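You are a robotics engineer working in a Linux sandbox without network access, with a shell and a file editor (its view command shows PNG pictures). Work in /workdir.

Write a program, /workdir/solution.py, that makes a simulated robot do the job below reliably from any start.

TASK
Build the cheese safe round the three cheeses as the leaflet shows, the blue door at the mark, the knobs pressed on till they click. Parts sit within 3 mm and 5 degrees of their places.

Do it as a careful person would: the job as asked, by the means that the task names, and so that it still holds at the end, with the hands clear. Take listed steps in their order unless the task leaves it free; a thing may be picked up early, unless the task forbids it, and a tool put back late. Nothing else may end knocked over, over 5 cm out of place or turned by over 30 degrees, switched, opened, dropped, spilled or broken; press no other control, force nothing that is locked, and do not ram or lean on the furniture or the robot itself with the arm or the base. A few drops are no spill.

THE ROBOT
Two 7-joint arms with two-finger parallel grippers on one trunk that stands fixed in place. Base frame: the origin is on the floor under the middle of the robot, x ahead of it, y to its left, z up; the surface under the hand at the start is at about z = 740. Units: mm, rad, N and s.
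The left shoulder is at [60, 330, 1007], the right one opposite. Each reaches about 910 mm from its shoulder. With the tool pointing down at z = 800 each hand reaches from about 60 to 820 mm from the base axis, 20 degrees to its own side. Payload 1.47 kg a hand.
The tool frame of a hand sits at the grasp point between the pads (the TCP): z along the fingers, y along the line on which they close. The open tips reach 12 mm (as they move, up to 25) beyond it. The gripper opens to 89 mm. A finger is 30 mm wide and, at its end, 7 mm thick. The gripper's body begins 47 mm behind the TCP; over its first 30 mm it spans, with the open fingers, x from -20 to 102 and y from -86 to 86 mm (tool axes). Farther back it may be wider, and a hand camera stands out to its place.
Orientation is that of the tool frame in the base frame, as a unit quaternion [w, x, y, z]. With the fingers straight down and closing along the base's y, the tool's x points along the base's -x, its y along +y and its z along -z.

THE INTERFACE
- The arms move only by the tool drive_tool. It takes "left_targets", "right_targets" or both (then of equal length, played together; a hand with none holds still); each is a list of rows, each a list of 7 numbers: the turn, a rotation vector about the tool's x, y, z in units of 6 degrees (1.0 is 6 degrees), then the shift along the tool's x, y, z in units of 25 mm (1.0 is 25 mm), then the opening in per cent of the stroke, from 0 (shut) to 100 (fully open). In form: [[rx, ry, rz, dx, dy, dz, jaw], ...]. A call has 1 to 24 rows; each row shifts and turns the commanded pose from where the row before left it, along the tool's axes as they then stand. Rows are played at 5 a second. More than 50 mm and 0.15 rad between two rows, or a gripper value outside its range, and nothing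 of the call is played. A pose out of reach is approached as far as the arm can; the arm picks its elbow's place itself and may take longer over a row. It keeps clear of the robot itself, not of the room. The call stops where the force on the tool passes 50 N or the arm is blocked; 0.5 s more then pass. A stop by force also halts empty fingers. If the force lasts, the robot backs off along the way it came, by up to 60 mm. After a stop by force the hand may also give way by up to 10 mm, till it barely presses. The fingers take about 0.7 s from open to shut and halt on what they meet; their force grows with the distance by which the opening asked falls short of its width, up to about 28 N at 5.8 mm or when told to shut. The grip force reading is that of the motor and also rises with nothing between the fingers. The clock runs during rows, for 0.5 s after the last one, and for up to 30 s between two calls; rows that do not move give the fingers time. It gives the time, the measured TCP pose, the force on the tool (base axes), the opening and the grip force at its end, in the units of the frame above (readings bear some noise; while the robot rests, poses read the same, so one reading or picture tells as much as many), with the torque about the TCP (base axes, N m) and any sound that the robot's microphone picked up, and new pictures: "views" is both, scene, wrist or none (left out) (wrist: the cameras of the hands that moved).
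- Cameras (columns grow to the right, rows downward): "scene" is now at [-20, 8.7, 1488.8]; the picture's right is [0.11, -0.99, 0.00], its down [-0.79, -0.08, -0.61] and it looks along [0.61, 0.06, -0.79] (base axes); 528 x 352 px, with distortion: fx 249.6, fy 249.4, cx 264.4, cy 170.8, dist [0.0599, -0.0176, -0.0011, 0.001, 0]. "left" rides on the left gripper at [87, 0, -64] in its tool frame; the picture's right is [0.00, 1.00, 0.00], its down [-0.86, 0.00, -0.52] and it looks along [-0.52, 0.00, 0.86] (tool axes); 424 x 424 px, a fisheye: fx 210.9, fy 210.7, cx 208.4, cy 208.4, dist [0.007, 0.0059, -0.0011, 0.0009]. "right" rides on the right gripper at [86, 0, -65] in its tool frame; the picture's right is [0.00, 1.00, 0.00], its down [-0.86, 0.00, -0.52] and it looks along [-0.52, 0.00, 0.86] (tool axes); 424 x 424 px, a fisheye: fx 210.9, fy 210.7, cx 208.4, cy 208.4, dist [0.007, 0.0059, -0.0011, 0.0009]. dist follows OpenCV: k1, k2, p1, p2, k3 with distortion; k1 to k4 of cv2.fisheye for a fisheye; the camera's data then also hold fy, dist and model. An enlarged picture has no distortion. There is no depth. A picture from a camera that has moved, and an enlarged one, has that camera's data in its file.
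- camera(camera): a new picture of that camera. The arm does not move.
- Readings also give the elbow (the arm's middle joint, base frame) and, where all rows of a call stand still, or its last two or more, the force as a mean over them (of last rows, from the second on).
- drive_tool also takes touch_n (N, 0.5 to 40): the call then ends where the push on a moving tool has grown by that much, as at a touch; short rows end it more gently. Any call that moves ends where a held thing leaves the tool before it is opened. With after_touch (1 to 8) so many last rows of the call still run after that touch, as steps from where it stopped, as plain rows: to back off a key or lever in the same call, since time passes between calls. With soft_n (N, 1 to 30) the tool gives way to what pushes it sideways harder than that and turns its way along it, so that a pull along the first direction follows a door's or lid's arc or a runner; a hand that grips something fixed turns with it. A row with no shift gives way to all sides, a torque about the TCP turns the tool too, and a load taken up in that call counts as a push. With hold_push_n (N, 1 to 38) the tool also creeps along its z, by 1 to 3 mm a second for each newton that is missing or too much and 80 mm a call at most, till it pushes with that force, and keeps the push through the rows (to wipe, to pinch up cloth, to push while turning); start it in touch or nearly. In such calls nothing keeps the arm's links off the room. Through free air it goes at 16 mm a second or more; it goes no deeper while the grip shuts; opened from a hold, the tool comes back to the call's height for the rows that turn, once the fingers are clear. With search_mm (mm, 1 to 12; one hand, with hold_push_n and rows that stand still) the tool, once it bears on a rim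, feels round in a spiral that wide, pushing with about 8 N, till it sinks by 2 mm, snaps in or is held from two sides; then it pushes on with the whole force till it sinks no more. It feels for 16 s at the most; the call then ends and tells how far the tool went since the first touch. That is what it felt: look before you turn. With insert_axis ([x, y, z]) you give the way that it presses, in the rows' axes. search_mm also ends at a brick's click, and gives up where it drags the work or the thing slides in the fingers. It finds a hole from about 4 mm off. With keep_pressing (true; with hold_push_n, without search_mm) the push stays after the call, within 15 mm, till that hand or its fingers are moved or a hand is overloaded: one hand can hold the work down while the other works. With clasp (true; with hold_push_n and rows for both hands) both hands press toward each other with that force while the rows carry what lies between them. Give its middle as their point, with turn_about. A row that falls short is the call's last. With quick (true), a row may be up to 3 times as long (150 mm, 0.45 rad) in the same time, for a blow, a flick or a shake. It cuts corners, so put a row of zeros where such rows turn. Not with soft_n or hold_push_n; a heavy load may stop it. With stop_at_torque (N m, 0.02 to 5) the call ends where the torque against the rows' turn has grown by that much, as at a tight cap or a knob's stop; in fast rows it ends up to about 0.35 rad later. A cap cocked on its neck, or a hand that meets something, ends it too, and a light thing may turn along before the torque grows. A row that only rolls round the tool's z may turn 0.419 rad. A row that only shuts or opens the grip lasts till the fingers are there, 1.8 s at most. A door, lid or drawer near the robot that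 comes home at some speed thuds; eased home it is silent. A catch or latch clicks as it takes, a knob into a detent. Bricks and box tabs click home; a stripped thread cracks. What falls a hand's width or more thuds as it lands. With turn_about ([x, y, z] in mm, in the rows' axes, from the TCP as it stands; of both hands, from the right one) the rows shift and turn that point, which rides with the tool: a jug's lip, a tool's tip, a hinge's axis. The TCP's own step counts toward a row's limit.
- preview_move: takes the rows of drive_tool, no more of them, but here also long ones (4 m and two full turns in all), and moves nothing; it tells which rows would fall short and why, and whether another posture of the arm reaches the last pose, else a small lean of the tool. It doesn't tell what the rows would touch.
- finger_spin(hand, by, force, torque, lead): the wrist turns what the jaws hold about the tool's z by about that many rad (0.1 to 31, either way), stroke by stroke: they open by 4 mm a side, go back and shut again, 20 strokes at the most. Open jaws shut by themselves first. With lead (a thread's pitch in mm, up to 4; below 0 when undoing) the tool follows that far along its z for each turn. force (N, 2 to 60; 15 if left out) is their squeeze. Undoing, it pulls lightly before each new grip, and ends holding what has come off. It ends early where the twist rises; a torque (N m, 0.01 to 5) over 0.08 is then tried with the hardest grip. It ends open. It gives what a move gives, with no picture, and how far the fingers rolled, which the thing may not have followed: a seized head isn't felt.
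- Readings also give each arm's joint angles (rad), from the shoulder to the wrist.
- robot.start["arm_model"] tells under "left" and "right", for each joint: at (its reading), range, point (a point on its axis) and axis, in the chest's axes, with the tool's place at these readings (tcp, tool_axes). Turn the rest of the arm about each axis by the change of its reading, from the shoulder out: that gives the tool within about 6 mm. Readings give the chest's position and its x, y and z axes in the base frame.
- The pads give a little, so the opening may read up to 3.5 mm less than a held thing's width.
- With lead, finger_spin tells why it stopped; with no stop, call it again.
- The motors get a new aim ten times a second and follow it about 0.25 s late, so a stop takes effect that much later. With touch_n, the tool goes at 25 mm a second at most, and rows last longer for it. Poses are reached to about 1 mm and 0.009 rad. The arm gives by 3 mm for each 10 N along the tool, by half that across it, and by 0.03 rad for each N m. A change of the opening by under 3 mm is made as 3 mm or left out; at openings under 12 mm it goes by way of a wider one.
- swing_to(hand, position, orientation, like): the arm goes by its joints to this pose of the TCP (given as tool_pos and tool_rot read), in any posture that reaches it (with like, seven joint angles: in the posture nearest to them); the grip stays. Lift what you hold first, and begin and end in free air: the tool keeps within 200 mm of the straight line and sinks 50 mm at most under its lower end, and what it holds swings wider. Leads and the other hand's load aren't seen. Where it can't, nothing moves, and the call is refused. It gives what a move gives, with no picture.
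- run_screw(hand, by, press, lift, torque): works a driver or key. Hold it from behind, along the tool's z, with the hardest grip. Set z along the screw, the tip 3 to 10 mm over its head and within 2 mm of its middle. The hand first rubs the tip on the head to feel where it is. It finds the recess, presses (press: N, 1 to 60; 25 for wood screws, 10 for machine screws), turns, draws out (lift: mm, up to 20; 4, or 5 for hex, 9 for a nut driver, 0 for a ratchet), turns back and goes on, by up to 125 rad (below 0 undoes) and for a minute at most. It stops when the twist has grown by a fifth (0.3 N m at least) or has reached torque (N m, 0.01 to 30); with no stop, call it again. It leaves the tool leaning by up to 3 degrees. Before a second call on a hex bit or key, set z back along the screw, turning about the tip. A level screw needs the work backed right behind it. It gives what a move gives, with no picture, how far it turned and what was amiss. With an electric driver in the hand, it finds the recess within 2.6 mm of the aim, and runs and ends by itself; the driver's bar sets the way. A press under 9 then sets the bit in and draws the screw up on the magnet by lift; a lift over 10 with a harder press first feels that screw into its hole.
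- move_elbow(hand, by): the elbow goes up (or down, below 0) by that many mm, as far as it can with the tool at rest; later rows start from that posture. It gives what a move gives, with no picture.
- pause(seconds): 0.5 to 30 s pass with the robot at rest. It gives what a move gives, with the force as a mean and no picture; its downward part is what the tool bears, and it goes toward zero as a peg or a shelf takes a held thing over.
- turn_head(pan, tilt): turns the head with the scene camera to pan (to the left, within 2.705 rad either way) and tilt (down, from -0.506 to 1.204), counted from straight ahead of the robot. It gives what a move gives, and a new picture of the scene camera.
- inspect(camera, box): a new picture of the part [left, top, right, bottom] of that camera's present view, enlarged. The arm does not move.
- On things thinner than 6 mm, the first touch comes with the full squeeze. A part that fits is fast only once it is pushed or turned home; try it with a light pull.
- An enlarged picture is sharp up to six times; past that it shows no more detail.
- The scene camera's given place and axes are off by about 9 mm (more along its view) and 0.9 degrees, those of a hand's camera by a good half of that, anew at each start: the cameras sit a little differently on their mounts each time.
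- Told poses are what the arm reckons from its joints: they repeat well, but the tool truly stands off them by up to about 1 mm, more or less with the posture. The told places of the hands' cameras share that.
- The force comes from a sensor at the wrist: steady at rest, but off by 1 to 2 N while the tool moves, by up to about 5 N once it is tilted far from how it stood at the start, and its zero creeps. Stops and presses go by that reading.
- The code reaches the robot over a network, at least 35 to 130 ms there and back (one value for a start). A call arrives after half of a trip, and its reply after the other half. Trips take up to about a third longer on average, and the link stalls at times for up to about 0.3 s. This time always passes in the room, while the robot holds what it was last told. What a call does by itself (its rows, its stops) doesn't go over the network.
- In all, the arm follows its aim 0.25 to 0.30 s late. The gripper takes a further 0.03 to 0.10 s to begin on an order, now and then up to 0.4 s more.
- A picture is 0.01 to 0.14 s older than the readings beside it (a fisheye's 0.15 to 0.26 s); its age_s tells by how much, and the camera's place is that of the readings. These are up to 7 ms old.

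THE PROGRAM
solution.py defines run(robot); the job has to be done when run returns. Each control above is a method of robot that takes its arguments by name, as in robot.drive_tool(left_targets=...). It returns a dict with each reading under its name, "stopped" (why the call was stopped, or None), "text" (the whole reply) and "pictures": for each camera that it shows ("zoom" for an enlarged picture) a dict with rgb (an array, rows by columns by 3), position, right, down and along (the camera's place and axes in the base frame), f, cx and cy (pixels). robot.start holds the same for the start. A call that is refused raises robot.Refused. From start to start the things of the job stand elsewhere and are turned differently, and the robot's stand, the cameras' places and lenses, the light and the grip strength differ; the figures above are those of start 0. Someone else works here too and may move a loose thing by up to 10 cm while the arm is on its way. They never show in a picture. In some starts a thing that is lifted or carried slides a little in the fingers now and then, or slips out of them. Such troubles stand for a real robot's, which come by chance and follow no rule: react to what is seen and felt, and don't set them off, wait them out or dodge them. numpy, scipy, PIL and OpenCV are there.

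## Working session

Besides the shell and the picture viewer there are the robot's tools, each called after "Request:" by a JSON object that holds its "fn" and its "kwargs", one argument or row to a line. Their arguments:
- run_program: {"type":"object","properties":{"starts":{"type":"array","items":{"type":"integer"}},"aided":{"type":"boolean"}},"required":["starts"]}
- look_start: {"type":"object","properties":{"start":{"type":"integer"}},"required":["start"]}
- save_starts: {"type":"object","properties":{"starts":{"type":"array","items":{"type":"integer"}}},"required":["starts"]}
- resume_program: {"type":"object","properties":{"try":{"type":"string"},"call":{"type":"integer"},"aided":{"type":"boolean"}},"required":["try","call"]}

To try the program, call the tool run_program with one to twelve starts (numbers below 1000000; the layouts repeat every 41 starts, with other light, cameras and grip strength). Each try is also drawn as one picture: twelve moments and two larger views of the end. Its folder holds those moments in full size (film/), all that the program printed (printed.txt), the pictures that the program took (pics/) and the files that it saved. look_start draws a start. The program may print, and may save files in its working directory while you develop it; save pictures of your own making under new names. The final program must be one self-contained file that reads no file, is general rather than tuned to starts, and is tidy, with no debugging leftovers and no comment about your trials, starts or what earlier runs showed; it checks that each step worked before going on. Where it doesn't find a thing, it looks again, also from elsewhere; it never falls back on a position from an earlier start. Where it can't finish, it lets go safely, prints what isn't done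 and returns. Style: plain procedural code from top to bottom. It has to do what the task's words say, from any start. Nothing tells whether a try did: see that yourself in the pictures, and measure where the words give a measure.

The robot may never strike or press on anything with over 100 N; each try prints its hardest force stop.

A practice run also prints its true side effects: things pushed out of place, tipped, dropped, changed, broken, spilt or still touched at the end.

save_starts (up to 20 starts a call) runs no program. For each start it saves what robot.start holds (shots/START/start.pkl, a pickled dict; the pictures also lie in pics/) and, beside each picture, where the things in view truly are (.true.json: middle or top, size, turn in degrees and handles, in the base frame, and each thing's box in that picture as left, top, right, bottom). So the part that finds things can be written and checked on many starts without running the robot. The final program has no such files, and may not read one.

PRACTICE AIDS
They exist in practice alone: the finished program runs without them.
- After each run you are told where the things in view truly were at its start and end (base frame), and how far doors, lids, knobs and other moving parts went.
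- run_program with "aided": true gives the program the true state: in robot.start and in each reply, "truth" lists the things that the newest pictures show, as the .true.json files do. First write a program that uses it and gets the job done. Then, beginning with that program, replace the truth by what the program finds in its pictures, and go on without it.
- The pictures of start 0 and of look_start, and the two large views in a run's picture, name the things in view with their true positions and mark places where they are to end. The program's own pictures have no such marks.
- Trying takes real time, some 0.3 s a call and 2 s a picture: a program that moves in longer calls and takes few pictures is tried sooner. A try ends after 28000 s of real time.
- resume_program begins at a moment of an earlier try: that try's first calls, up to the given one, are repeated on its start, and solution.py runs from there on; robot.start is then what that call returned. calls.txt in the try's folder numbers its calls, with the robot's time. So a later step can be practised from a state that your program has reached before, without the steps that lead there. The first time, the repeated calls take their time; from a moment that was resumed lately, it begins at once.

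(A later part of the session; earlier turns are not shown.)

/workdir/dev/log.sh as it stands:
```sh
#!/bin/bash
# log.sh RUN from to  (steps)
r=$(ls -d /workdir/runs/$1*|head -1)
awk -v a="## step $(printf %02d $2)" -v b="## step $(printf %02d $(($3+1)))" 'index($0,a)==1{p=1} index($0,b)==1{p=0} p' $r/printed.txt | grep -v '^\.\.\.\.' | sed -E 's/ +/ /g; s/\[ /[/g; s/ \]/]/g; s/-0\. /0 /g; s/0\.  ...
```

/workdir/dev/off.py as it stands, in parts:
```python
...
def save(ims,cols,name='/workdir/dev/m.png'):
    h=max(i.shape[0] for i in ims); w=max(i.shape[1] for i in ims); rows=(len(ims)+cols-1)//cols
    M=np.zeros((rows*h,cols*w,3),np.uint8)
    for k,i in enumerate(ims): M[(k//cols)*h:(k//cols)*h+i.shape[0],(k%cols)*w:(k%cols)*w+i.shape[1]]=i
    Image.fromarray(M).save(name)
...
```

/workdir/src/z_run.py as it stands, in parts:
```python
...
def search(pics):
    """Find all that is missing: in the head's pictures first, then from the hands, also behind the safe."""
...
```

```bash
cd /workdir && dev/log.sh 039_start60 9 11 | grep -v "fit#.*base d" | head -150
```

```text
## step 09 install post
 [222] grasp cost 2.4 left post 3 at [315.74 373.7 764.] tilt 0
 [225] fit#108 post rack d[0.13 -0.22 -0.39 0 -0.02 -0.11] share 0.99 at [321.59 402.99 739.61] -101.8
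 [225] fit#109 post rack d[0.13 -0.22 -0.39 0 -0.02 -0.12] share 0.99 at [321.59 402.99 739.61] -101.8
 [227] fit#110 post d[0.12 0 0 0 0 0.09] share 0.90 at [315.41 373.51 764.] -101.7
 [227] grasp cost 1.4 left post 3 at [315.41 373.51 764.] tilt 0
 [231] fit#111 post rack d[0.15 0.14 -0.22 0 0 0.03] share 1.00 at [321.7 402.81 739.78] -101.8
 [231] fit#112 post rack d[0.15 0.15 -0.22 0 0 0.03] share 1.00 at [321.7 402.81 739.78] -101.8
 [233] fit#113 post d[-0.23 0 0 0 0 0.05] share 0.90 at [315.6 373.67 764.] -101.8
 [236] set_jaw t=368.2 ['left', 0.0] -> pos [315.4 373.5 879.5] F [0.3 0.6 -0.1] w 24.1 g 26.4 
 [241] hand#114 post 3 slid [1.75 -0.4 31.11 0.27 -0.26 0.43] merit 0.87 truth-belief [-0.55 0.36 1.08]
 [244] settle t=383.9 ['left'] -> pos [438.8 107.5 936.5] F [-0.3 0.7 -0.8] w 24.1 g 26.0 miss [0.46 0.04 0.1] rot [0.01 0.17 -0.28]
 [245] lower t=385.7 ['left', 8.0] -> -0.5 pos [439.4 107.5 916.1] F [-1.9 1.9 5.8] w 24.1 g 26.1 
 [246] set_jaw t=387.1 ['left', 42.0] -> pos [439.3 107.5 916.1] F [-0.5 0.7 -0.3] w 42.5 g 0.0 
 [249] fit#117 post d[-0.25 0.52 0 0 0 0.05] share 0.96 at [439.34 105.38 770.] -95.5
== 09: call 249 t=389.6 real 714 q [0.29 -0.11 0.23]
## step 10 install panel
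 [249] grasp cost 3.5 left panel 1 at [493.94 268.67 746.] tilt 0
 [252] fit#118 panel rack d[-6.62 1.23 -0.05 0 0 0.5] share 0.57 at [558.45 271.48 739.95] -92.9
 [252] fit#119 panel rack d[7.31 17.23 0 0 0 0.35] share 0.59 at [573.59 256.63 740.] -93.0
 [254] fit#120 panel d[-1.33 0.43 0 0 0 0.11] share 0.71 at [496.02 275.97 746.] -92.8
 [254] fit#121 panel d[0.22 -1.79 0 0 0 0.49] share 0.27 at [493.73 274.53 745.92] -92.4
 [254] fit#122 panel d[0.34 -5.8 0 0 0 -0.13] share 0.62 at [489.73 274.61 746.27] -93.0
 [257] set_jaw t=399.3 ['left', 0.0] -> pos [496.4 276.3 868.8] F [-0.8 0.8 -0.1] w 6.1 g 25.3 
 [261] head#123 panel 1 slid [-6.14 -0.59 8.35 0.44 0.08 -0.08] merit 0.63 truth-belief [-4.05 -19.98 7.63]
 [264] edge#124 panel 1 slid [0.01 0.27 0 -0.61 0 0.1] merit 0.66 truth-belief [-2.96 -20.61 7.97]
 [266] fit#127 post d[-0.04 0.12 0 0 0 0.03] share 0.93 at [598.55 89.58 770.] 174.1
 [266] fit#128 post d[0.01 0.12 0 0 0 -0.24] share 0.85 at [583.15 -69.27 770.] 83.5
 mouth [0 0.34 130 0 0 0.09] half 72.8
 [268] settle t=413.9 ['left'] -> pos [589.1 8.5 1035.3] F [0.2 0.3 -0.7] w 6.1 g 24.4 miss [0 0.24 0.52] rot [0.03 0.09 -0.09]
 [269] dip t=415.1 ['left', 4.5] -> True pos [589.5 8.5 1031.3] F [-0.3 0.2 -0.8] w 6.1 g 25.0 
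 [270] settle t=415.9 ['left'] -> pos [589.4 9.1 1030.6] F [0 0.6 -0.5] w 6.1 g 24.9 miss [-0.39 0.28 -0.26] rot [0.01 0.07 -0.09]
 [271] dip t=417.1 ['left', 4.5] -> True pos [590.3 9.7 1025.9] F [-0.5 0.8 -0.5] w 6.1 g 24.9 
 [273] lower t=423.4 ['left', 12.0] -> 50.49 pos [593.5 9.7 951.7] F [0.8 5.2 2.7] w 6.1 g 25.5 
!! [273] t=423.4 TROUBLE ('the panel does not go down its grooves',) in slide_home < put_panel < install < persist < persist < build
 [276] head#129 panel 1 slid [2.67 -0.16 4.49 0.44 7.96 -0.04] merit 0.45 truth-belief [-3.98 -25.54 38.09]
 [279] edge#130 panel 1 slid [0 1.14 0 -0.01 0 -0.12] merit 0.51 truth-belief [-3.55 -29.71 33.66]
 [283] follow base False [510.92 17.94] -> [510.92 17.94]
!! [283] t=434.2 TROUBLE ('the base is not where it was',) in locate < sight < put_panel < install < persist < persist
 [286] head#133 panel 1 slid [9.92 0.13 -2.36 0.25 -0.14 -0.02] merit 0.49 truth-belief [-0.9 -20.15 33.49]
 [289] edge#134 panel 1 slid [0 -0.16 0 -0.15 0 0.03] merit 0.57 truth-belief [-1.08 -19.97 33.06]
 [294] settle t=449.5 ['left'] -> pos [496.3 286.8 907.] F [-0.5 0.6 -0.1] w 6.1 g 25.1 miss [-0.16 -0.32 0.03] rot [0.18 0.18 0.07]
 [295] dip t=450.7 ['left', 4.5] -> True pos [496.1 286.9 901.9] F [-0.2 0.5 -0.3] w 6.1 g 25.5 
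 [297] settle t=452.3 ['left'] -> pos [495.8 289.4 901.] F [-0.2 0.4 -0.6] w 6.1 g 24.8 miss [0.34 0.13 0.16] rot [0.18 -0.32 0.07]
 [298] dip t=453.4 ['left', 4.5] -> True pos [496. 289.3 897.2] F [-0.2 0.7 -0.6] w 6.1 g 24.7 
 [299] lower t=455.2 ['left', 8.0] -> -3.9 pos [496. 289.3 876.7] F [0 0.8 -0.1] w 6.1 g 25.2 
 [300] set_jaw t=456.2 ['left', 22.0] -> pos [496.1 289.2 876.6] F [-0.1 0.6 0.2] w 22.0 g 0.0 
 [311] follow base True [510.92 17.94] -> [510.92 8.94]
 [311] fit#139 roof d[0.69 -0.24 0.46 -0.15 -0.03 0.22] share 0.78 at [563.5 -289.91 740.46] 94.6
 [311] fit#140 roof d[-1.94 -0.23 0.47 -0.15 0.04 0.09] share 0.76 at [563.69 -292.53 740.47] 94.4
 [311] fit#141 post rack d[1.01 -8.15 0.01 0 0 -0.53] share 0.46 at [313.51 403.49 740.01] -102.3
 [311] fit#142 post rack d[-10.15 -8.57 0.02 -0.01 -0.01 0.08] share 0.63 at [315.39 414.5 740.02] -101.7
 [311] fit#143 panel rack d[1.6 -2.42 0.02 0.01 0 0.78] share 0.54 at [555.95 270.01 740.02] -92.1
 [311] fit#144 panel rack d[8.62 -2.27 0.08 0.01 -0.02 -0.48] share 0.77 at [555.75 262.99 740.08] -93.4
@@ found []
 [311] grasp cost 5.1 left panel 1 at [496.02 275.97 746.] tilt 0
 [314] fit#145 panel rack d[-0.25 0.16 -0.04 0 0 -0.26] share 0.47 at [558.63 271.72 739.96] -93.2
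 [314] fit#146 panel rack d[14.28 0.2 -0.1 0 0 -0.05] share 0.83 at [557.93 257.21 739.9] -92.9
 [316] fit#147 panel d[-0.28 -0.17 0 0 0 -0.52] share 0.61 at [494.86 260.73 746.] -93.5
 [316] fit#148 panel d[0.61 4.54 0 0 0 1.67] share 0.24 at [499.51 259.6 746.21] -91.3
 [316] fit#149 panel d[0.42 -4.9 0 0 0 1.14] share 0.30 at [490.1 260.27 746.23] -91.8
 [319] set_jaw t=481.9 ['left', 0.0] -> pos [494.7 260.8 869.2] F [0.6 0.5 0.4] w 6.1 g 25.4 
 [323] head#150 panel 1 slid [2.26 -0.25 7.84 0.24 -10.43 -0.27] merit 0.60 truth-belief [-2.17 -18.07 19.16]
 [326] edge#151 panel 1 slid [0.11 0.06 0 -0.55 0 0.03] merit 0.44 truth-belief [-3.99 -20.99 15.71]
 [328] fit#154 post d[0.15 -0.65 0 0 0 0.36] share 0.99 at [604.16 77.3 770.] 171.6
 [328] fit#155 post d[-0.12 0.14 0 0 0 -0.67] share 0.95 at [580.61 -81.32 770.] 80.0
 mouth [-0.27 0.26 130 0 0 0.1] half 73.18
 [332] settle t=497.4 ['left'] -> pos [593.4 -0.3 1035.7] F [-0.2 0.3 -0.1] w 6.1 g 24.7 miss [0.57 -0.17 -0.33] rot [-0.25 -0.16 0.14]
 [333] dip t=498.6 ['left', 4.5] -> True pos [594.3 -0.1 1030.9] F [-0.2 0.4 0.] w 6.1 g 25.6 
 [341] settle t=505.0 ['left'] -> pos [591.2 0 1029.3] F [-0.7 0.2 -0.3] w 6.1 g 24.6 miss [0.01 1.1 0.24] rot [0.03 0.01 0.11]
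 [342] dip t=506.1 ['left', 4.5] -> True pos [592. -0.3 1025.2] F [-0.1 0.2 0.] w 6.1 g 24.7 
 [344] lower t=511.7 ['left', 12.0] -> 64.27 pos [596.3 -1.9 964.8] F [1.2 5.8 4.5] w 6.1 g 25.3 
!! [344] t=511.7 TROUBLE ('the panel does not go down its grooves',) in slide_home < put_panel < install < persist < persist < build
 [348] head#156 panel 1 slid [-1.12 0.09 5.35 -0.05 2.94 0.05] merit 0.50 truth-belief [5.56 34.09 40.18]
 [351] edge#157 panel 1 slid [0.28 -0.44 0 0.02 0 0.12] merit 0.52 truth-belief [4.44 32.93 42.31]
 [353] fit#160 post d[0.1 0.12 0 0 0 1.29] share 0.96 at [580.66 -83.76 770.] 80.5
 [353] fit#161 post d[0.39 -0.13 0 0 0 0.25] share 0.97 at [606.04 74.61 770.] 171.1
 mouth [0.39 0.06 130 0 0 0.13] half 73.2
 [361] settle t=533.0 ['left'] -> pos [594.6 3.7 1040.9] F [-0.1 0.6 0.1] w 6.1 g 24.9 miss [0.7 0.09 -0.23] rot [-0.08 0.32 0.07]
 [362] dip t=534.2 ['left', 4.5] -> True pos [594.7 3.9 1036.3] F [-0.3 0.4 -0.1] w 6.1 g 25.1 
 [363] settle t=535.0 ['left'] -> pos [594.9 4.7 1034.4] F [-0.5 0.7 0.1] w 6.1 g 24.7 miss [-0.01 0.18 0.15] rot [0.07 0.1 0.15]
 [364] dip t=536.2 ['left', 4.5] -> True pos [594.6 4.5 1029.8] F [-0.1 0.2 -0.3] w 6.1 g 25.2 
 [366] lower t=541.4 ['left', 12.0] -> 67.06 pos [594.2 -2.9 973.] F [-0.8 -0.7 1.7] w 6.1 g 25.6 
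!! [366] t=541.4 TROUBLE ('the panel does not go down its grooves',) in slide_home < put_panel < install < persist < persist < build
 [369] head#162 panel 1 slid [-0.24 -0.24 1.17 0.12 -0.18 -0.09] merit 0.63 truth-belief [1.72 32.74 43.01]
 [372] edge#163 panel 1 slid [-0.07 0.07 0 -0.31 0 0.21] merit 0.71 truth-belief [2.17 32.34 43.22]
 [375] settle t=554.1 ['left'] -> pos [496. 284.6 909.9] F [0.1 0.7 0.] w 6.1 g 25.1 miss [-0.04 -0.33 -0.36] rot [0.08 0.04 -0.03]
 [376] dip t=555.3 ['left', 4.5] -> True pos [496.6 284.9 904.9] F [-0.1 0.6 -0.4] w 6.1 g 25.1 
 [384] settle t=561.6 ['left'] -> pos [496.2 284.9 904.3] F [0 0.8 -0.3] w 6.1 g 24.9 miss [0.56 -0.34 -0.46] rot [0.09 0.05 -0.11]
 [385] dip t=562.8 ['left', 4.5] -> True pos [496.7 285.1 899.4] F [0 0.4 0.] w 6.1 g 25.2 
 [386] lower t=564.6 ['left', 8.0] -> -4.52 pos [496.2 285.4 878.4] F [-1.8 1.1 0.1] w 6.1 g 25.1 
 [387] set_jaw t=565.6 ['left', 22.0] -> pos [496.4 285.4 878.5] F [-0.5 0.6 0.3] w 22.0 g 0.1 
 [398] fit#166 roof d[1.93 0.05 0.48 -0.16 -0.01 -0.07] share 0.77 at [563.12 -288.7 740.48] 94.3
 [398] fit#167 roof d[1.93 0.05 0.48 -0.16 -0.01 -0.07] share 0.77 at [563.12 -288.7 740.48] 94.3
 [398] fit#168 post rack d[-2.88 -6.6 -0.01 0 0 0.05] share 0.41 at [315.82 406.98 739.99] -101.8
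 [398] fit#169 post rack d[-14.8 -6.7 0 0 -0.01 -0.07] share 0.54 at [318.16 418.67 740.] -101.9
 [398] follow post rack True [321.7 402.81] -> [312.7 411.81]
 [398] fit#170 post rack d[-7.72 2.37 0.02 -0.01 0 0.03] share 0.59 at [316.6 418.88 740.02] -101.8
 [398] fit#171 post rack d[-7.84 3.95 0 0 -0.01 -0.1] share 0.54 at [318.17 418.67 740.] -101.9
 [398] fit#172 panel rack d[2.99 -1.06 0.03 0 -0.01 -0.6] share 0.59 at [556.72 254.28 740.03] -93.5
 [398] fit#173 panel rack d[-9.52 -1. 0.07 0.02 -0.01 -0.69] share 0.88 at [557.43 266.77 740.07] -93.6
@@ found []
 [398] grasp cost 5.4 left panel 1 at [496.02 275.97 746.] tilt 0
 [401] fit#174 panel rack d[-0.22 -0.1 -0.05 0.01 -0.01 -0.2] share 0.74 at [557.84 257.43 739.95] -93.1
 [401] fit#175 panel rack d[-0.21 -0.1 -0.05 0.01 -0.01 -0.2] share 0.74 at [557.85 257.43 739.95] -93.1
 [403] fit#176 panel d[0.9 3.11 0 0 0 -0.42] share 0.42 at [498. 259.82 746.] -93.6
 [403] fit#177 panel d[-0.01 2.18 0 0 0 -0.38] share 0.45 at [497.12 260.78 746.1] -93.5
 [403] fit#178 panel d[0.18 -2.89 0 0 0 -0.29] share 0.41 at [492.04 260.86 746.14] -93.4
 [405] follow panel rack False [557.84 257.43] -> [557.84 257.43]
!! [405] t=589.5 TROUBLE ('the panel is not where it was',) in locate < pick_up < install < persist < persist < build
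 [414] fit#181 roof d[0.06 0.03 0.45 -0.15 0 0.03] share 0.75 at [563.28 -290.56 740.45] 94.4
 [414] fit#182 roof d[0.05 0.04 0.45 -0.15 0 0.04] share 0.75 at [563.28 -290.57 740.45] 94.4
 [414] fit#183 post rack d[-5.57 2.15 0.01 -0.01 -0.01 0.05] share 0.61 at [315.94 416.82 740.01] -101.8
 [414] fit#184 post rack d[-5.56 2.15 0.01 -0.01 -0.01 0.05] share 0.62 at [315.93 416.81 740.01] -101.8
 [414] fit#185 panel rack d[-7.43 -1.53 0.05 0.02 -0.01 -0.49] share 0.84 at [556.72 264.93 740.05] -93.6
 [414] fit#186 panel rack d[-7.43 -1.49 0.04 0.02 -0.01 -0.5] share 0.84 at [556.76 264.94 740.04] -93.6
@@ found []
 [414] grasp cost 5.4 left panel 1 at [496. 276.41 746.] tilt 0
 [417] fit#187 panel rack d[0.15 -0.29 -0.13 0.01 0 -0.04] share 0.80 at [557.55 257.3 739.87] -93.2
 [417] fit#188 panel rack d[0.15 -0.29 -0.13 0.01 0 -0.04] share 0.80 at [557.55 257.3 739.87] -93.2
 [419] fit#189 panel d[-0.34 3.05 0 0 0 -0.43] share 0.39 at [497.72 260.96 746.] -93.6
 [419] fit#190 panel d[0.46 2.52 0 0 0 0.44] share 0.41 at [497.14 260.2 746.12] -92.7
 [419] fit#191 panel d[0.33 -2.98 0 0 0 -0.31] share 0.42 at [491.66 260.63 746.14] -93.5
 [421] follow panel rack False [557.55 257.3] -> [557.55 257.3]
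!! [421] t=605.9 TROUBLE ('the panel is not where it was',) in locate < pick_up < install < persist < persist < build
 [430] fit#194 roof d[0.63 -0.21 0.5 -0.16 -0.04 0.23] share 0.79 at [563.48 -289.98 740.5] 94.6
 [430] fit#195 roof d[-1.93 -0.18 0.51 -0.16 0.04 0.07] share 0.75 at [563.64 -292.53 740.51] 94.4
 [430] fit#196 post rack d[-3.03 2.08 0.02 0 -0.01 0.16] share 0.62 at [315.36 414.35 740.02] -101.6
 [430] fit#197 post rack d[-3.02 2.09 0.02 0 -0.01 0.16] share 0.63 at [315.36 414.34 740.02] -101.7
 [430] fit#198 panel rack d[-5.56 -1.79 0.04 0.01 -0.01 -0.4] share 0.84 at [556.08 262.95 740.04] -93.6
 [430] fit#199 panel rack d[-5.57 -1.8 0.04 0.01 -0.01 -0.39] share 0.84 at [556.06 262.96 740.04] -93.6
@@ found []
 [430] grasp cost 5.4 left panel 1 at [495.72 276.31 746.] tilt 0
 [433] fit#200 panel rack d[0.09 0.14 -0.12 0.01 -0.01 0.07] share 0.68 at [557.68 257.2 739.88] -93.1
 [433] fit#201 panel rack d[0.1 0.14 -0.11 0.01 0 0.06] share 0.69 at [557.68 257.19 739.89] -93.1
 [435] fit#202 panel d[0.18 3.21 0 0 0 -0.5] share 0.36 at [497.98 260.26 746.] -93.6
 [435] fit#203 panel d[-0.15 2.41 0 0 0 -0.56] share 0.41 at [497.19 260.63 746.11] -93.7
 [435] fit#204 panel d[0.18 -2.82 0 0 0 -0.51] share 0.36 at [491.95 260.58 746.13] -93.6
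 [437] follow panel rack False [557.68 257.2] -> [557.68 257.2]
!! [437] t=621.2 TROUBLE ('the panel is not where it was',) in locate < pick_up < install < persist < persist < build
 [446] fit#207 roof d[2.08 0.07 0.48 -0.16 -0.02 -0.08] share 0.76 at [563.09 -288.55 740.48] 94.3
 [446] fit#208 roof d[2.09 0.07 0.48 -0.16 -0.02 -0.08] share 0.76 at [563.09 -288.54 740.48] 94.3
 [446] fit#209 post rack d[-7.75 2.29 0.01 -0.01 -0.01 0.01] share 0.57 at [316.53 418.92 740.01] -101.8
 [446] fit#210 post rack d[-7.83 3.94 -0.03 0 -0.01 -0.03] share 0.54 at [318.16 418.67 739.97] -101.8
 [446] follow post rack False [312.7 411.81] -> [312.7 411.81]
 [446] fit#211 panel rack d[2.89 -0.99 0.04 0 -0.01 -0.41] share 0.56 at [556.54 254.36 740.04] -93.5
 [446] fit#212 panel rack d[-9.62 -0.83 0.06 0.02 -0.02 -0.51] share 0.86 at [557.38 266.84 740.06] -93.6
@@ found []
 [446] grasp cost 5.4 left panel 1 at [495.83 276.13 746.] tilt 0
 [449] fit#213 panel rack d[-0.1 0.1 -0.07 0.01 0 -0.03] share 0.69 at [557.78 257.29 739.93] -93.1
```

```bash
cd /workdir && W=260 dev/log.sh 039_start60 1 2 | grep -v "^ \[1[0-9]\] fit#" | head -40; python - <<'E'
exec(open('/workdir/dev/off.py').read())
ims=[np.array(Image.open(f'/workdir/runs/039_start60/fit{n:03d}.jpg')) for n in (118,119,120,123)]
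save(ims,2)
E
```

```text
## step 01 find_kit
 [21] fit#16 base d[2.64 -1.51 -3.71 -0.09 0.15 -1.87] share 1.00 at [565.13 13.91 736.29] -5.9
 [21] fit#17 base d[2.64 -1.51 1.28 -0.09 0.15 -1.87] share 1.00 at [565.13 13.91 736.28] -5.9
 [21] fit#18 base d[-0.16 1.8 -3.11 -0.01 0.06 -1.83] share 0.55 at [562.57 17.4 741.89] -5.8
 [21] fit#19 base d[1.51 -4.28 1.03 -0.12 0.33 -1.95] share 0.60 at [563.81 11.22 731.03] -5.9
 [21] fit#20 base d[-3.55 6.04 -1.32 -0.11 0.13 -1.87] share 0.43 at [559.49 21.87 748.68] -5.9
 [21] adjust t=38.0 ['right', 0.0] -> True pos [570.6 2.2 985.1] F [0 0.1 0.4] w 88.9 g 0.1 [3.7 7.51 0.21 0.05 0.03 0.12] [571.62 10.36] -6.00
 [21] fit#21 base d[1.74 -1.05 6.26 0.65 0.07 -2.12] share 0.39 at [613.67 13.83 746.26] -6.1
 [21] fit#22 base d[-2.43 -1.98 1.02 -0.92 -0.23 -2.3] share 0.36 at [609.44 13.2 736.02] -6.3
 [21] fit#23 base d[-9.6 -0.77 9.4 0.08 -2.82 -2.1] share 0.68 at [602.37 14.9 754.4] -6.1
 [21] fit#24 base d[3. -2.56 -2.76 -0.71 -0.24 -2.67] share 0.33 at [614.82 12.24 727.24] -6.7
 [21] fit#25 base d[-10.87 -0.7 5.8 0.08 -2.7 -2.1] share 0.68 at [601.11 15.06 755.8] -6.1
 [21] adjust t=38.0 ['scene', 1.0] -> True [9.94 -18.87 -3.26 -3.05 -0.31 0.17] [571.62 10.36] -6.00
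 [21] fit#26 roof d[0.42 0.66 0.46 -0.16 0.01 1.35] share 0.70 at [563.32 -290.62 740.46] 94.3
 [21] fit#27 roof d[0.41 0.66 0.45 -0.16 0.01 1.35] share 0.70 at [563.32 -290.62 740.45] 94.3
 [21] fit#28 post rack d[-2.3 -2.5 0.01 -0.01 0 0.41] share 0.80 at [316.03 416.77 740.01] -101.6
 [21] fit#29 post rack d[-2.28 -2.48 0.01 -0.01 0 0.41] share 0.80 at [316.04 416.75 740.01] -101.6
 [21] fit#30 panel rack d[2.48 -3.93 0.04 0.01 -0.01 2.61] share 0.81 at [556.83 264.94 740.04] -93.4
 [21] fit#31 panel rack d[2.48 -3.86 0.03 0.01 -0.01 2.62] share 0.82 at [556.9 264.94 740.03] -93.4
== 01: call 21 t=38.0 real 108 q [-0.16 0.82 1.23]
base 571.6,10.4,-6.0 | roof 563.3,-290.6,94.3 | post rack 316.0,416.8,-101.6 | post 1 334.1,504.9,-101.6 | post 2 322.1,446.2,-101.6 | post 3 310.0,387.4,-101.6 | post 4 297.9,328.6,-101.6 | panel rack 556.8,264.9,-93.4 | panel 1 493.9,268.7,-93.4 | panel 2 53
## step 02 place_base
 site [510 20.] from [571.62 10.36] turn 0 strain [1.42] ['knob 3', 'knob 4']
 [21] grasp cost 2.2 right knob 3 at [378. -15. 740.] tilt 0
 [24] fit#32 knob d[-0.32 0.56 0 0 0 0.] share 0.96 at [380.68 -17.44 740.] 0.0
 [27] set_jaw t=61.3 ['right', 17.0] -> pos [380.7 -18.1 767.] F [-0.1 0.4 0.9] w 18.7 g 17.4 
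 [31] hand#33 knob 3 slid [0.22 -0.54 -0.67 0.64 0 -0.08] merit 0.80 truth-belief [0.91 -0.26 -0.57]
 [33] settle t=70.1 ['right'] -> pos [371.5 -240.7 786.4] F [-0.2 0 0.7] w 18.7 g 17.6 miss [0.55 -0.32 -0.06] rot [0.15 -0.08 0.08]
 [34] lower t=72.2 ['right', 4.0] -> 0.46 pos [371.4 -240.4 766.8] F [0 0.3 0.4] w 18.7 g 17.2 
 [35] set_jaw t=73.2 ['right', 42.0] -> pos [371.5 -240.4 766.8] F [0.1 0.4 0.4] w 41.8 g 0.0 
 [36] grasp cost 1.3 right knob 4 at [363. 36. 740.] tilt 0
 [43] fit#34 knob d[-0.82 0.29 0 0 0 0.] share 1.00 at [366.68 33.29 740.] 0.0
 [46] set_jaw t=98.3 ['right', 17.0] -> pos [365.7 33. 767.9] F [0.2 0.4 0.5] w 18.4 g 17.8 
 [50] hand#35 knob 4 slid [1.5 -0.53 -0.08 0.29 0 0.03] merit 0.68 truth-belief [-32.01 31.38 -45.88]
 [55] settle t=107.8 ['right'] -> pos [337. 57.8 787.9] F [-0.1 0.4 0.1] w 18.4 g 17.4 miss [-0.33 0.18 -0.08] rot [0.02 0.18 -0.19]
 [56] lower t=109.9 ['right', 4.0] -> -0.22 pos [337.1 57.8 767.6] F [0 0.2 0.1] w 18.7 g 17.8 
 [57] set_jaw t=110.9 ['right', 42.0] -> pos [337.2 57.8 767.6] F [-0.2 0.2 0.2] w 41.8 g 0.1 
 [61] fit#36 base d[0.32 -0.45 0.15 -0.02 0.02 -0.03] share 0.99 at [571.89 9.88 740.15] -6.0
 [61] fit#37 base d[0.31 -0.45 0.15 -0.02 0.02 -0.03] share 0.99 at [571.89 9.88 740.15] -6.0
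 [64] set_jaw t=120.3 ['right', 34.0] -> pos [589.5 7.6 797.1] F [0.3 0.5 0.3] w 33.5 g 0.0 
```

View /workdir/dev/m.png

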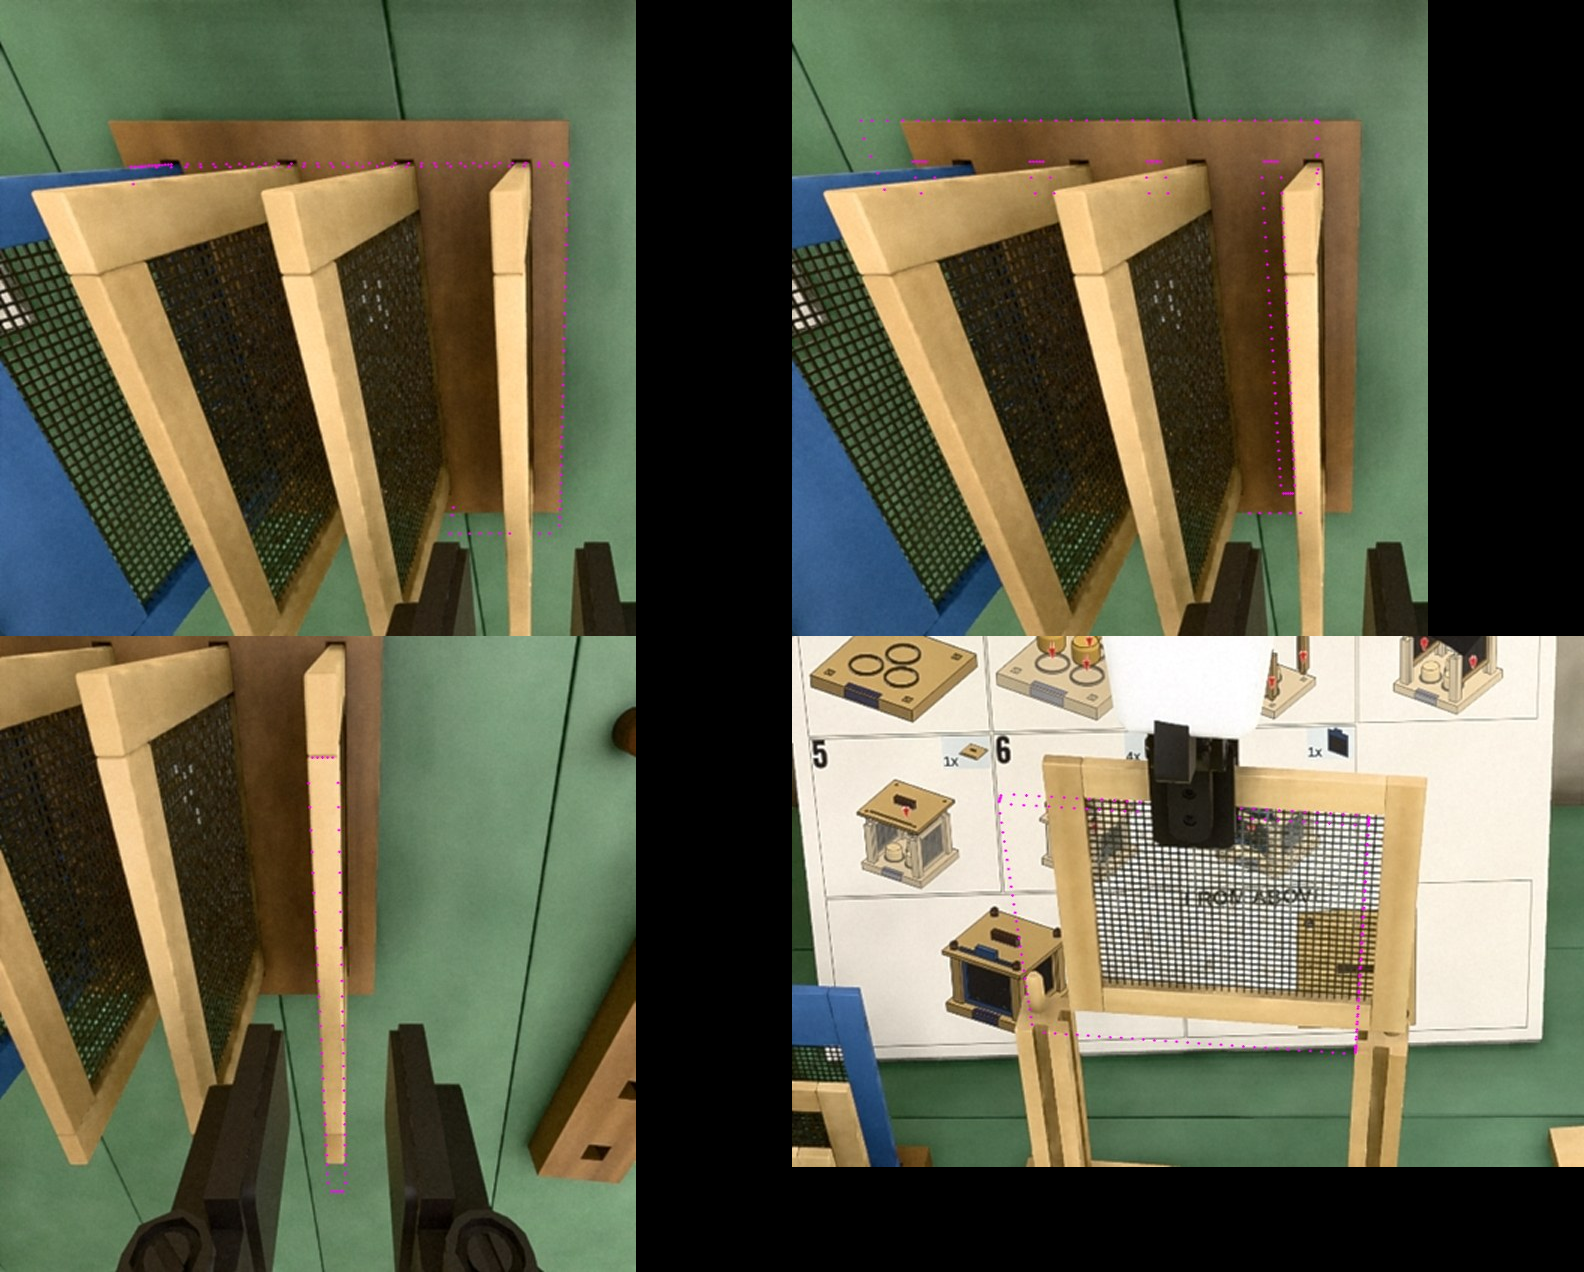

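```bash
cd /workdir && python - <<'E'
exec(open('/workdir/dev/off.py').read())
ims=[np.array(Image.open(f'/workdir/runs/039_start60/fit{n:03d}.jpg')) for n in (21,23)]
save(ims,2)
E
for r in runs/03[3-9]_*; do echo $r $(grep -m1 "adjust.*scene" $r/printed.txt | sed -E 's/.*True|.*False//; s/ +/ /g') $(grep -A6 -m1 "adjust.*scene" $r/printed.txt | grep -o "share [0-9.]*" | cut -c7- | tr '\n' ' ') '|' $(grep -B5 -m1 "adjust.*scene" $r/printed.txt | grep -o "share [0-9.]*" | cut -c7- | tr '\n' ' '); done; ls runs/033_start12 | grep survey; ls runs | wc -l; ls runs/*/survey*.pkl | wc -l
```

```text
runs/033_start12 [ -1.5 -3.77 -16.16 0.53 -0.58 -0.94] [689.62 121.88] -171.35 1.00 1.00 0.78 0.91 0.92 0.92 | 0.95 0.95 0.82 0.95 0.62
runs/033_start13 [12.87 1.33 -6.89 0.5 -0.27 -0.39] [678.02 22.19] -93.85 1.00 1.00 0.94 0.94 0.90 0.90 | 0.89 0.89 0.89 0.89 0.89
runs/033_start14 [-5.22 3.27 -4.54 0.34 -0.46 0.34] [608.92 1.03] -86.34 0.98 0.98 0.98 0.98 0.66 0.97 | 0.95 0.95 0.95 0.95 0.95
runs/033_start15 [-1.49 3.66 -2.68 0.86 0.83 -0.53] [635.35 17.14] -78.21 0.99 0.99 0.94 0.94 0.93 0.93 | 0.92 0.92 0.79 0.92 0.74
runs/033_start16 [-6.43 -2.85 -1.15 0.79 -0.28 0.83] [500.37 94.12] 96.53 0.94 0.94 0.94 0.95 0.88 0.88 | 1.00 1.00 0.84 1.00 0.84
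runs/033_start17 [-3.89 -7.42 0.59 -0.03 -0.4 -0.19] [640.46 -14.72] -171.35 1.00 1.00 0.97 0.97 0.94 0.94 | 0.93 0.93 0.93 0.93 0.70
runs/033_start18 [ 1.14 0.77 -4.2 0.02 0.42 -0.91] [562.53 56.92] -78.64 0.92 0.92 0.93 0.94 0.94 0.94 | 0.95 0.95 0.95 0.95 0.95
runs/033_start19 [-2.52 -4.76 5.55 -0.1 -0.34 0.23] [572.44 9.54] -6.20 0.95 0.95 0.94 0.94 0.94 0.94 | 0.93 0.93 0.93 0.93 0.93
runs/034_start15 |
runs/035_start15 |
runs/036_start0 [-9.5 -1.62 2.79 -0.69 -0.8 -0.32] [721.71 -12.18] 104.98 |
runs/036_start15 [-1.42 3.4 -2.67 0.85 0.82 -0.52] [635.3 17.22] -78.22 |
runs/036_start16 [-5.85 -2.98 -1.06 0.78 -0.31 0.85] [500.38 94.03] 96.52 |
runs/036_start18 [ 0.79 1.17 -4.17 0.05 0.43 -0.92] [562.53 57.05] -78.64 |
runs/037_start0 [-9.73 -1.78 2.92 -0.69 -0.78 -0.3 ] [721.91 -12.25] 104.96 |
runs/037_start15 [-0.95 3.77 -2.61 0.87 0.8 -0.56] [635.36 17.23] -78.16 |
runs/037_start16 [-5.79 -3.3 -1.05 0.76 -0.34 0.79] [500.21 94.07] 96.59 |
runs/037_start18 [ 1.28 0.81 -4.29 0.02 0.41 -0.92] [562.38 56.89] -78.63 |
runs/038_start0 [-9.59 -1.7 2.86 -0.69 -0.8 -0.32] [721.82 -12.14] 104.98 |
runs/038_start15 [-1.3 3.83 -2.66 0.87 0.82 -0.53] [635.29 17.1 ] -78.20 |
runs/038_start16 [-5.78 -2.86 -1.17 0.79 -0.33 0.78] [500.24 94.06] 96.60 |
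runs/038_start17 [-5.68 -7.55 0.4 -0.03 -0.29 -0.12] [640.42 -14.65] -171.44 |
runs/038_start18 [ 1.6 0.69 -4.16 0.02 0.39 -0.95] [562.53 56.94] -78.59 |
runs/038_start7 [-1.09 4.4 -5.27 -0.13 0.75 0.27] [659.07 77.57] -139.23 |
runs/039_start42 [-0.15 -1.13 -7.99 -0.01 -0.02 0.28] [583.27 56.42] -172.52 1.00 1.00 0.96 0.96 0.96 0.96 | 0.94 0.94 0.94 0.95 0.94
runs/039_start43 [ 3.08 -3.07 -20.02 -0.62 0.2 -0.07] [627.7 94.26] -178.20 0.99 0.99 0.97 0.97 0.95 0.95 | 0.95 0.95 0.95 0.95 0.81
runs/039_start44 [ 2.9 4.3 -6.83 0. -0.34 0. ] [574.99 -0.12] -98.04 1.00 1.00 0.94 0.94 0.94 0.95 | 0.95 0.95 0.95 0.95 0.95
runs/039_start46 [ -3.23 5.02 -18.23 -0.46 -0.2 -0.63] [558.72 -30.21] -178.14 1.00 1.00 0.97 0.97 0.88 0.88 | 0.94 0.94 0.93 0.94 0.93
runs/039_start51 [-2.25 -1.59 2.02 -1.13 0.12 0.8 ] [512.01 93. ] 87.92 0.95 0.95 0.93 0.93 0.99 0.98 | 0.90 0.90 1.00 0.67 1.00
runs/039_start57 [-3.92 -4.8 9.38 1.03 -0.9 0.67] [500.45 93.73] 96.84 0.94 0.94 0.97 0.96 0.90 0.90 | 1.00 1.00 0.80 1.00 0.80
runs/039_start59 [ 3.15 0.02 -8.52 0.41 -0.45 -0.11] [563.02 56.68] -78.79 0.92 0.92 0.95 0.94 0.98 0.98 | 0.91 0.91 0.71 0.91 0.70
runs/039_start60 [ 9.94 -18.87 -3.26 -3.05 -0.31 0.17] [571.62 10.36] -6.00 0.70 0.70 0.80 0.80 0.81 0.82 | 0.39 0.36 0.68 0.33 0.68
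survey009.pkl
86
255
```

View /workdir/dev/m.png

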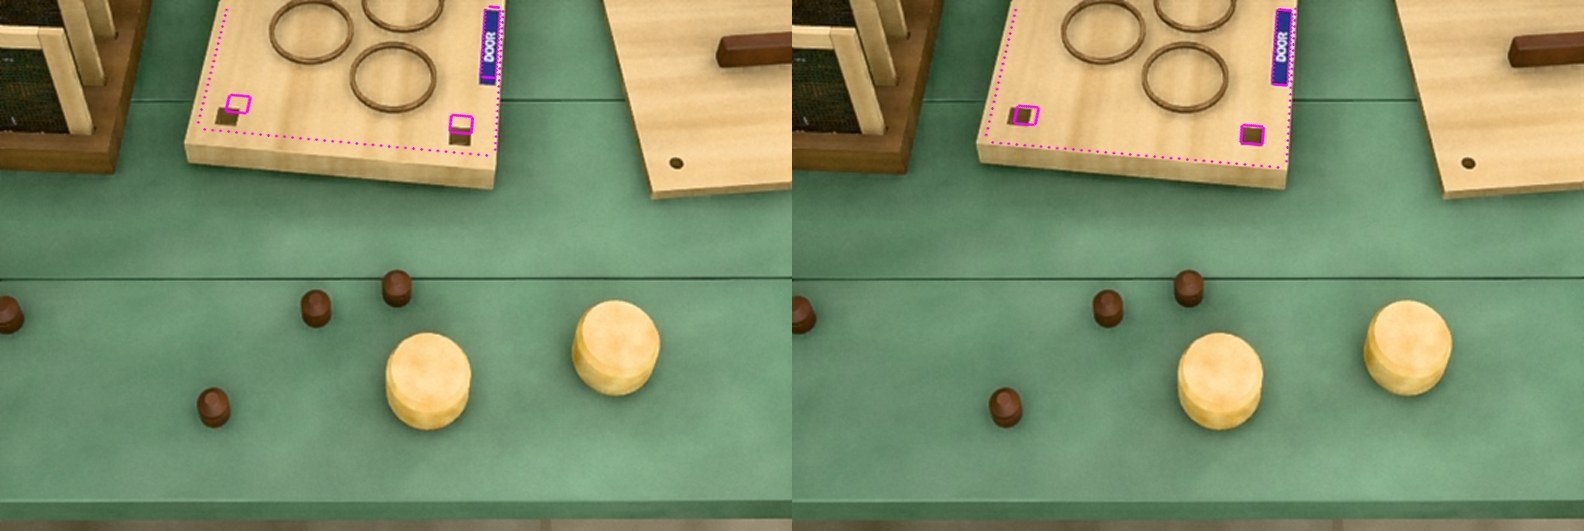

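```bash
cd /workdir && cat > dev/t20.py <<'E'
import re,glob,numpy as np
from collections import defaultdict
S=defaultdict(list); M=[]
for r in sorted(glob.glob('/workdir/runs/03[3-9]_*')):
    if r.endswith('60'): continue
    last={}
    for l in open(r+'/printed.txt'):
        m=re.match(r'\s+\[(\d+)\] fit#(\d+) ([a-z ]+) d\[.* share ([\d.]+) at \[\s*\S+\s+\S+\s+([\d.]+)',l)
        if m and int(m[1])>21:
            k=m[3]+('' if m[3] not in('post','panel','door','roof') else ' hi' if float(m[5])>767 else ' lo')
            last[(k,m[1])]=max(last.get((k,m[1]),0),float(m[4]))
        m=re.match(r'\s+\[(\d+)\] (head|hand|edge)#\d+ (\w+) .* merit ([\d.]+)',l)
        if m: S[m[2]+' '+m[3]].append((float(m[4]),r[-11:],m[1]))
        m=re.search(r"adjust .*\['(left|right)'.*\] w \S+ g \S+ \[([^\]]+)\]",l)
        if m and r[-11:-8] in('033','039'): M.append([float(x) for x in m[2].split()])
    for (k,c),v in last.items(): S[k].append((v,r[-11:],c))
for k in sorted(S):
    v=sorted(S[k]); a=np.array([x[0] for x in v]); print(k,len(a),np.percentile(a,[1,5,25,50]).round(2),[f'{x[0]} {x[1][1:3]}s{x[1][-2:]}@{x[2]}' for x in v[:5]])
M=np.array(M); print(M.std(0).round(2),np.abs(M).max(0))
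E
python dev/t20.py
```

```text
base 268 [0.65 0.71 0.9  0.95] ['0.54 39s59@412', '0.57 39s42@329', '0.65 33s13@277', '0.65 33s19@204', '0.66 39s44@370']
cheese 79 [0.09 0.27 0.41 0.89] ['0.07 33s18@97', '0.1 39s51@84', '0.25 39s43@112', '0.27 39s43@163', '0.27 39s46@212']
door hi 10 [0.73 0.77 0.86 0.88] ['0.72 33s16@501', '0.84 33s14@524', '0.86 39s42@603', '0.87 33s13@546', '0.87 33s17@517']
door lo 10 [0.62 0.64 0.69 0.72] ['0.61 39s57@569', '0.67 33s13@506', '0.69 39s42@530', '0.69 39s44@536', '0.7 33s14@490']
edge panel 158 [0.45 0.54 0.69 0.82] ['0.23 39s59@278', '0.4 38s16@279', '0.49 33s16@309', '0.51 33s12@317', '0.51 38s15@356']
hand cheese 42 [0.55 0.65 0.71 0.75] ['0.52 33s15@142', '0.6 33s15@158', '0.65 39s57@109', '0.65 39s59@125', '0.67 39s57@93']
hand door 56 [0.71 0.72 0.91 0.93] ['0.71 03st0@389', '0.71 38s15@75', '0.72 38s15@305', '0.72 38s17@76', '0.77 03st0@410']
hand knob 166 [0.54 0.71 0.8  0.87] ['0.41 33s12@45', '0.51 39s57@523', '0.56 39s57@517', '0.57 33s18@414', '0.62 39s57@554']
hand post 48 [0.81 0.86 0.91 0.92] ['0.81 39s44@217', '0.82 33s18@160', '0.86 33s13@201', '0.86 33s13@253', '0.86 33s16@146']
hand roof 24 [0.82 0.85 0.92 0.94] ['0.81 39s57@377', '0.85 33s18@354', '0.88 39s59@398', '0.89 33s16@365', '0.9 39s42@380']
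head door 5 [0.62 0.67 0.89 0.94] ['0.61 39s57@576', '0.89 39s42@564', '0.94 39s42@537', '0.98 39s59@584', '0.99 39s44@543']
head panel 93 [0.82 0.84 0.92 0.95] ['0.81 39s44@325', '0.82 33s19@339', '0.83 33s16@271', '0.83 33s19@286', '0.83 39s59@275']
knob 122 [0.   0.2  0.76 0.92] ['0 33s15@589', '0 33s15@60', '0 33s18@443', '0.09 33s15@518', '0.14 33s15@552']
panel hi 36 [0.61 0.79 0.95 0.98] ['0.59 33s17@299', '0.65 33s17@331', '0.84 39s59@343', '0.86 39s42@312', '0.91 33s12@332']
panel lo 36 [0.77 0.82 0.95 0.98] ['0.76 33s18@312', '0.8 39s42@317', '0.83 33s12@338', '0.86 33s16@264', '0.86 39s44@318']
panel rack 108 [0.62 0.78 0.89 0.93] ['0.61 33s16@233', '0.61 39s44@250', '0.7 33s14@277', '0.73 33s12@274', '0.73 39s42@250']
post hi 98 [0.77 0.83 0.89 0.93] ['0.73 33s16@177', '0.77 33s13@210', '0.79 33s19@164', '0.8 33s12@222', '0.81 33s18@189']
post lo 72 [0.62 0.75 0.92 0.98] ['0.56 33s14@203', '0.65 33s13@216', '0.69 33s12@201', '0.73 39s42@230', '0.76 39s59@245']
post rack 134 [0.88 0.93 0.96 0.99] ['0.86 33s17@175', '0.88 39s42@175', '0.89 39s44@152', '0.91 33s15@36', '0.92 33s15@619']
roof hi 81 [0.57 0.62 0.81 0.9 ] ['0.54 33s18@478', '0.58 33s18@485', '0.58 39s59@564', '0.6 33s14@500', '0.62 33s17@472']
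roof lo 45 [0.92 0.93 0.99 1.  ] ['0.92 39s59@99', '0.93 33s16@354', '0.93 39s51@81', '0.94 39s51@123', '0.94 39s51@137']
[2.68 3.47 4.17 0.3  0.28 0.23] [6.01 7.   8.43 0.79 0.58 0.64]
```

```bash
cd /workdir && cat > dev/low.py <<'E'
exec(open('/workdir/dev/off.py').read())
import re
ims=[]
for a in sys.argv[1:]:
    m=re.match(r'(\d+)s(\d+)@(\d+)(\w*)',a); r=f'/workdir/runs/0{m[1]}_start{m[2]}'
    L=[l for l in open(r+'/printed.txt') if l.strip().startswith(f'[{m[3]}]') and '#' in l and m[4] in l.replace(' ','')]
    def val(l): return float(re.search(r'(share|merit) ([\d.-]+)',l)[2])
    l=max(L,key=val) if m[4] else L[0]; print(a,re.sub(' +',' ',l.strip())[:150])
    im=np.array(Image.open(f"{r}/fit{int(re.search(r'#(\d+)',l)[1]):03d}.jpg")); im=cv2.resize(im,None,fx=530/im.shape[0],fy=530/im.shape[0],interpolation=cv2.INTER_AREA)[:,:640]
    ims.append(im)
save(ims,3)
E
python dev/low.py 33s16@233rack 39s44@250rack 33s18@478roof 39s59@564roof 39s57@569door 33s14@203postd 39s59@278 33s17@299panel 33s15@142
```

```text
33s16@233rack [233] fit#104 panel rack d[ 0.56 -1.29 -0. 0. 0. -0.01] share 0.61 at [532.23 336.28 740. ] -89.8
39s44@250rack [250] fit#107 panel rack d[ 0.75 2.01 -0.09 0. -0.01 -0.48] share 0.61 at [563.08 280.64 739.91] -101.5
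33s18@478roof [478] fit#176 roof d[ 0.02 15.16 -0.09 0.02 0.01 -0.2 ] share 0.54 at [539.78 70.06 899.91] -79.0
39s59@564roof [564] fit#212 roof d[-0.2 0.84 -0.08 0. -0. -0. ] share 0.58 at [537.64 71.79 899.92] -78.4
39s57@569door [569] fit#218 door d[ 0.57 -2.89 0. -0. 0. 0.03] share 0.61 at [592.41 337.88 746.14] -89.8
33s14@203postd [203] fit#85 post d[ 0.08 -0.49 0. 0. 0. 0.15] share 0.56 at [481.16 161.75 764. ] -84.7
39s59@278 [278] edge#121 panel 1 slid [-0. 0.26 0. 0.43 0. -0.02] merit 0.23 truth-belief [-1.01 0.35 -0.32]
33s17@299panel [299] fit#119 panel d[ 0. 0.09 0. 0. 0. -0.02] share 0.59 at [590.16 33.34 770. ] -81.1
33s15@142 [142] hand#63 cheese 3 slid [ 0.11 -0.95 -0.62 0.86 0. 0.02] merit 0.52
```

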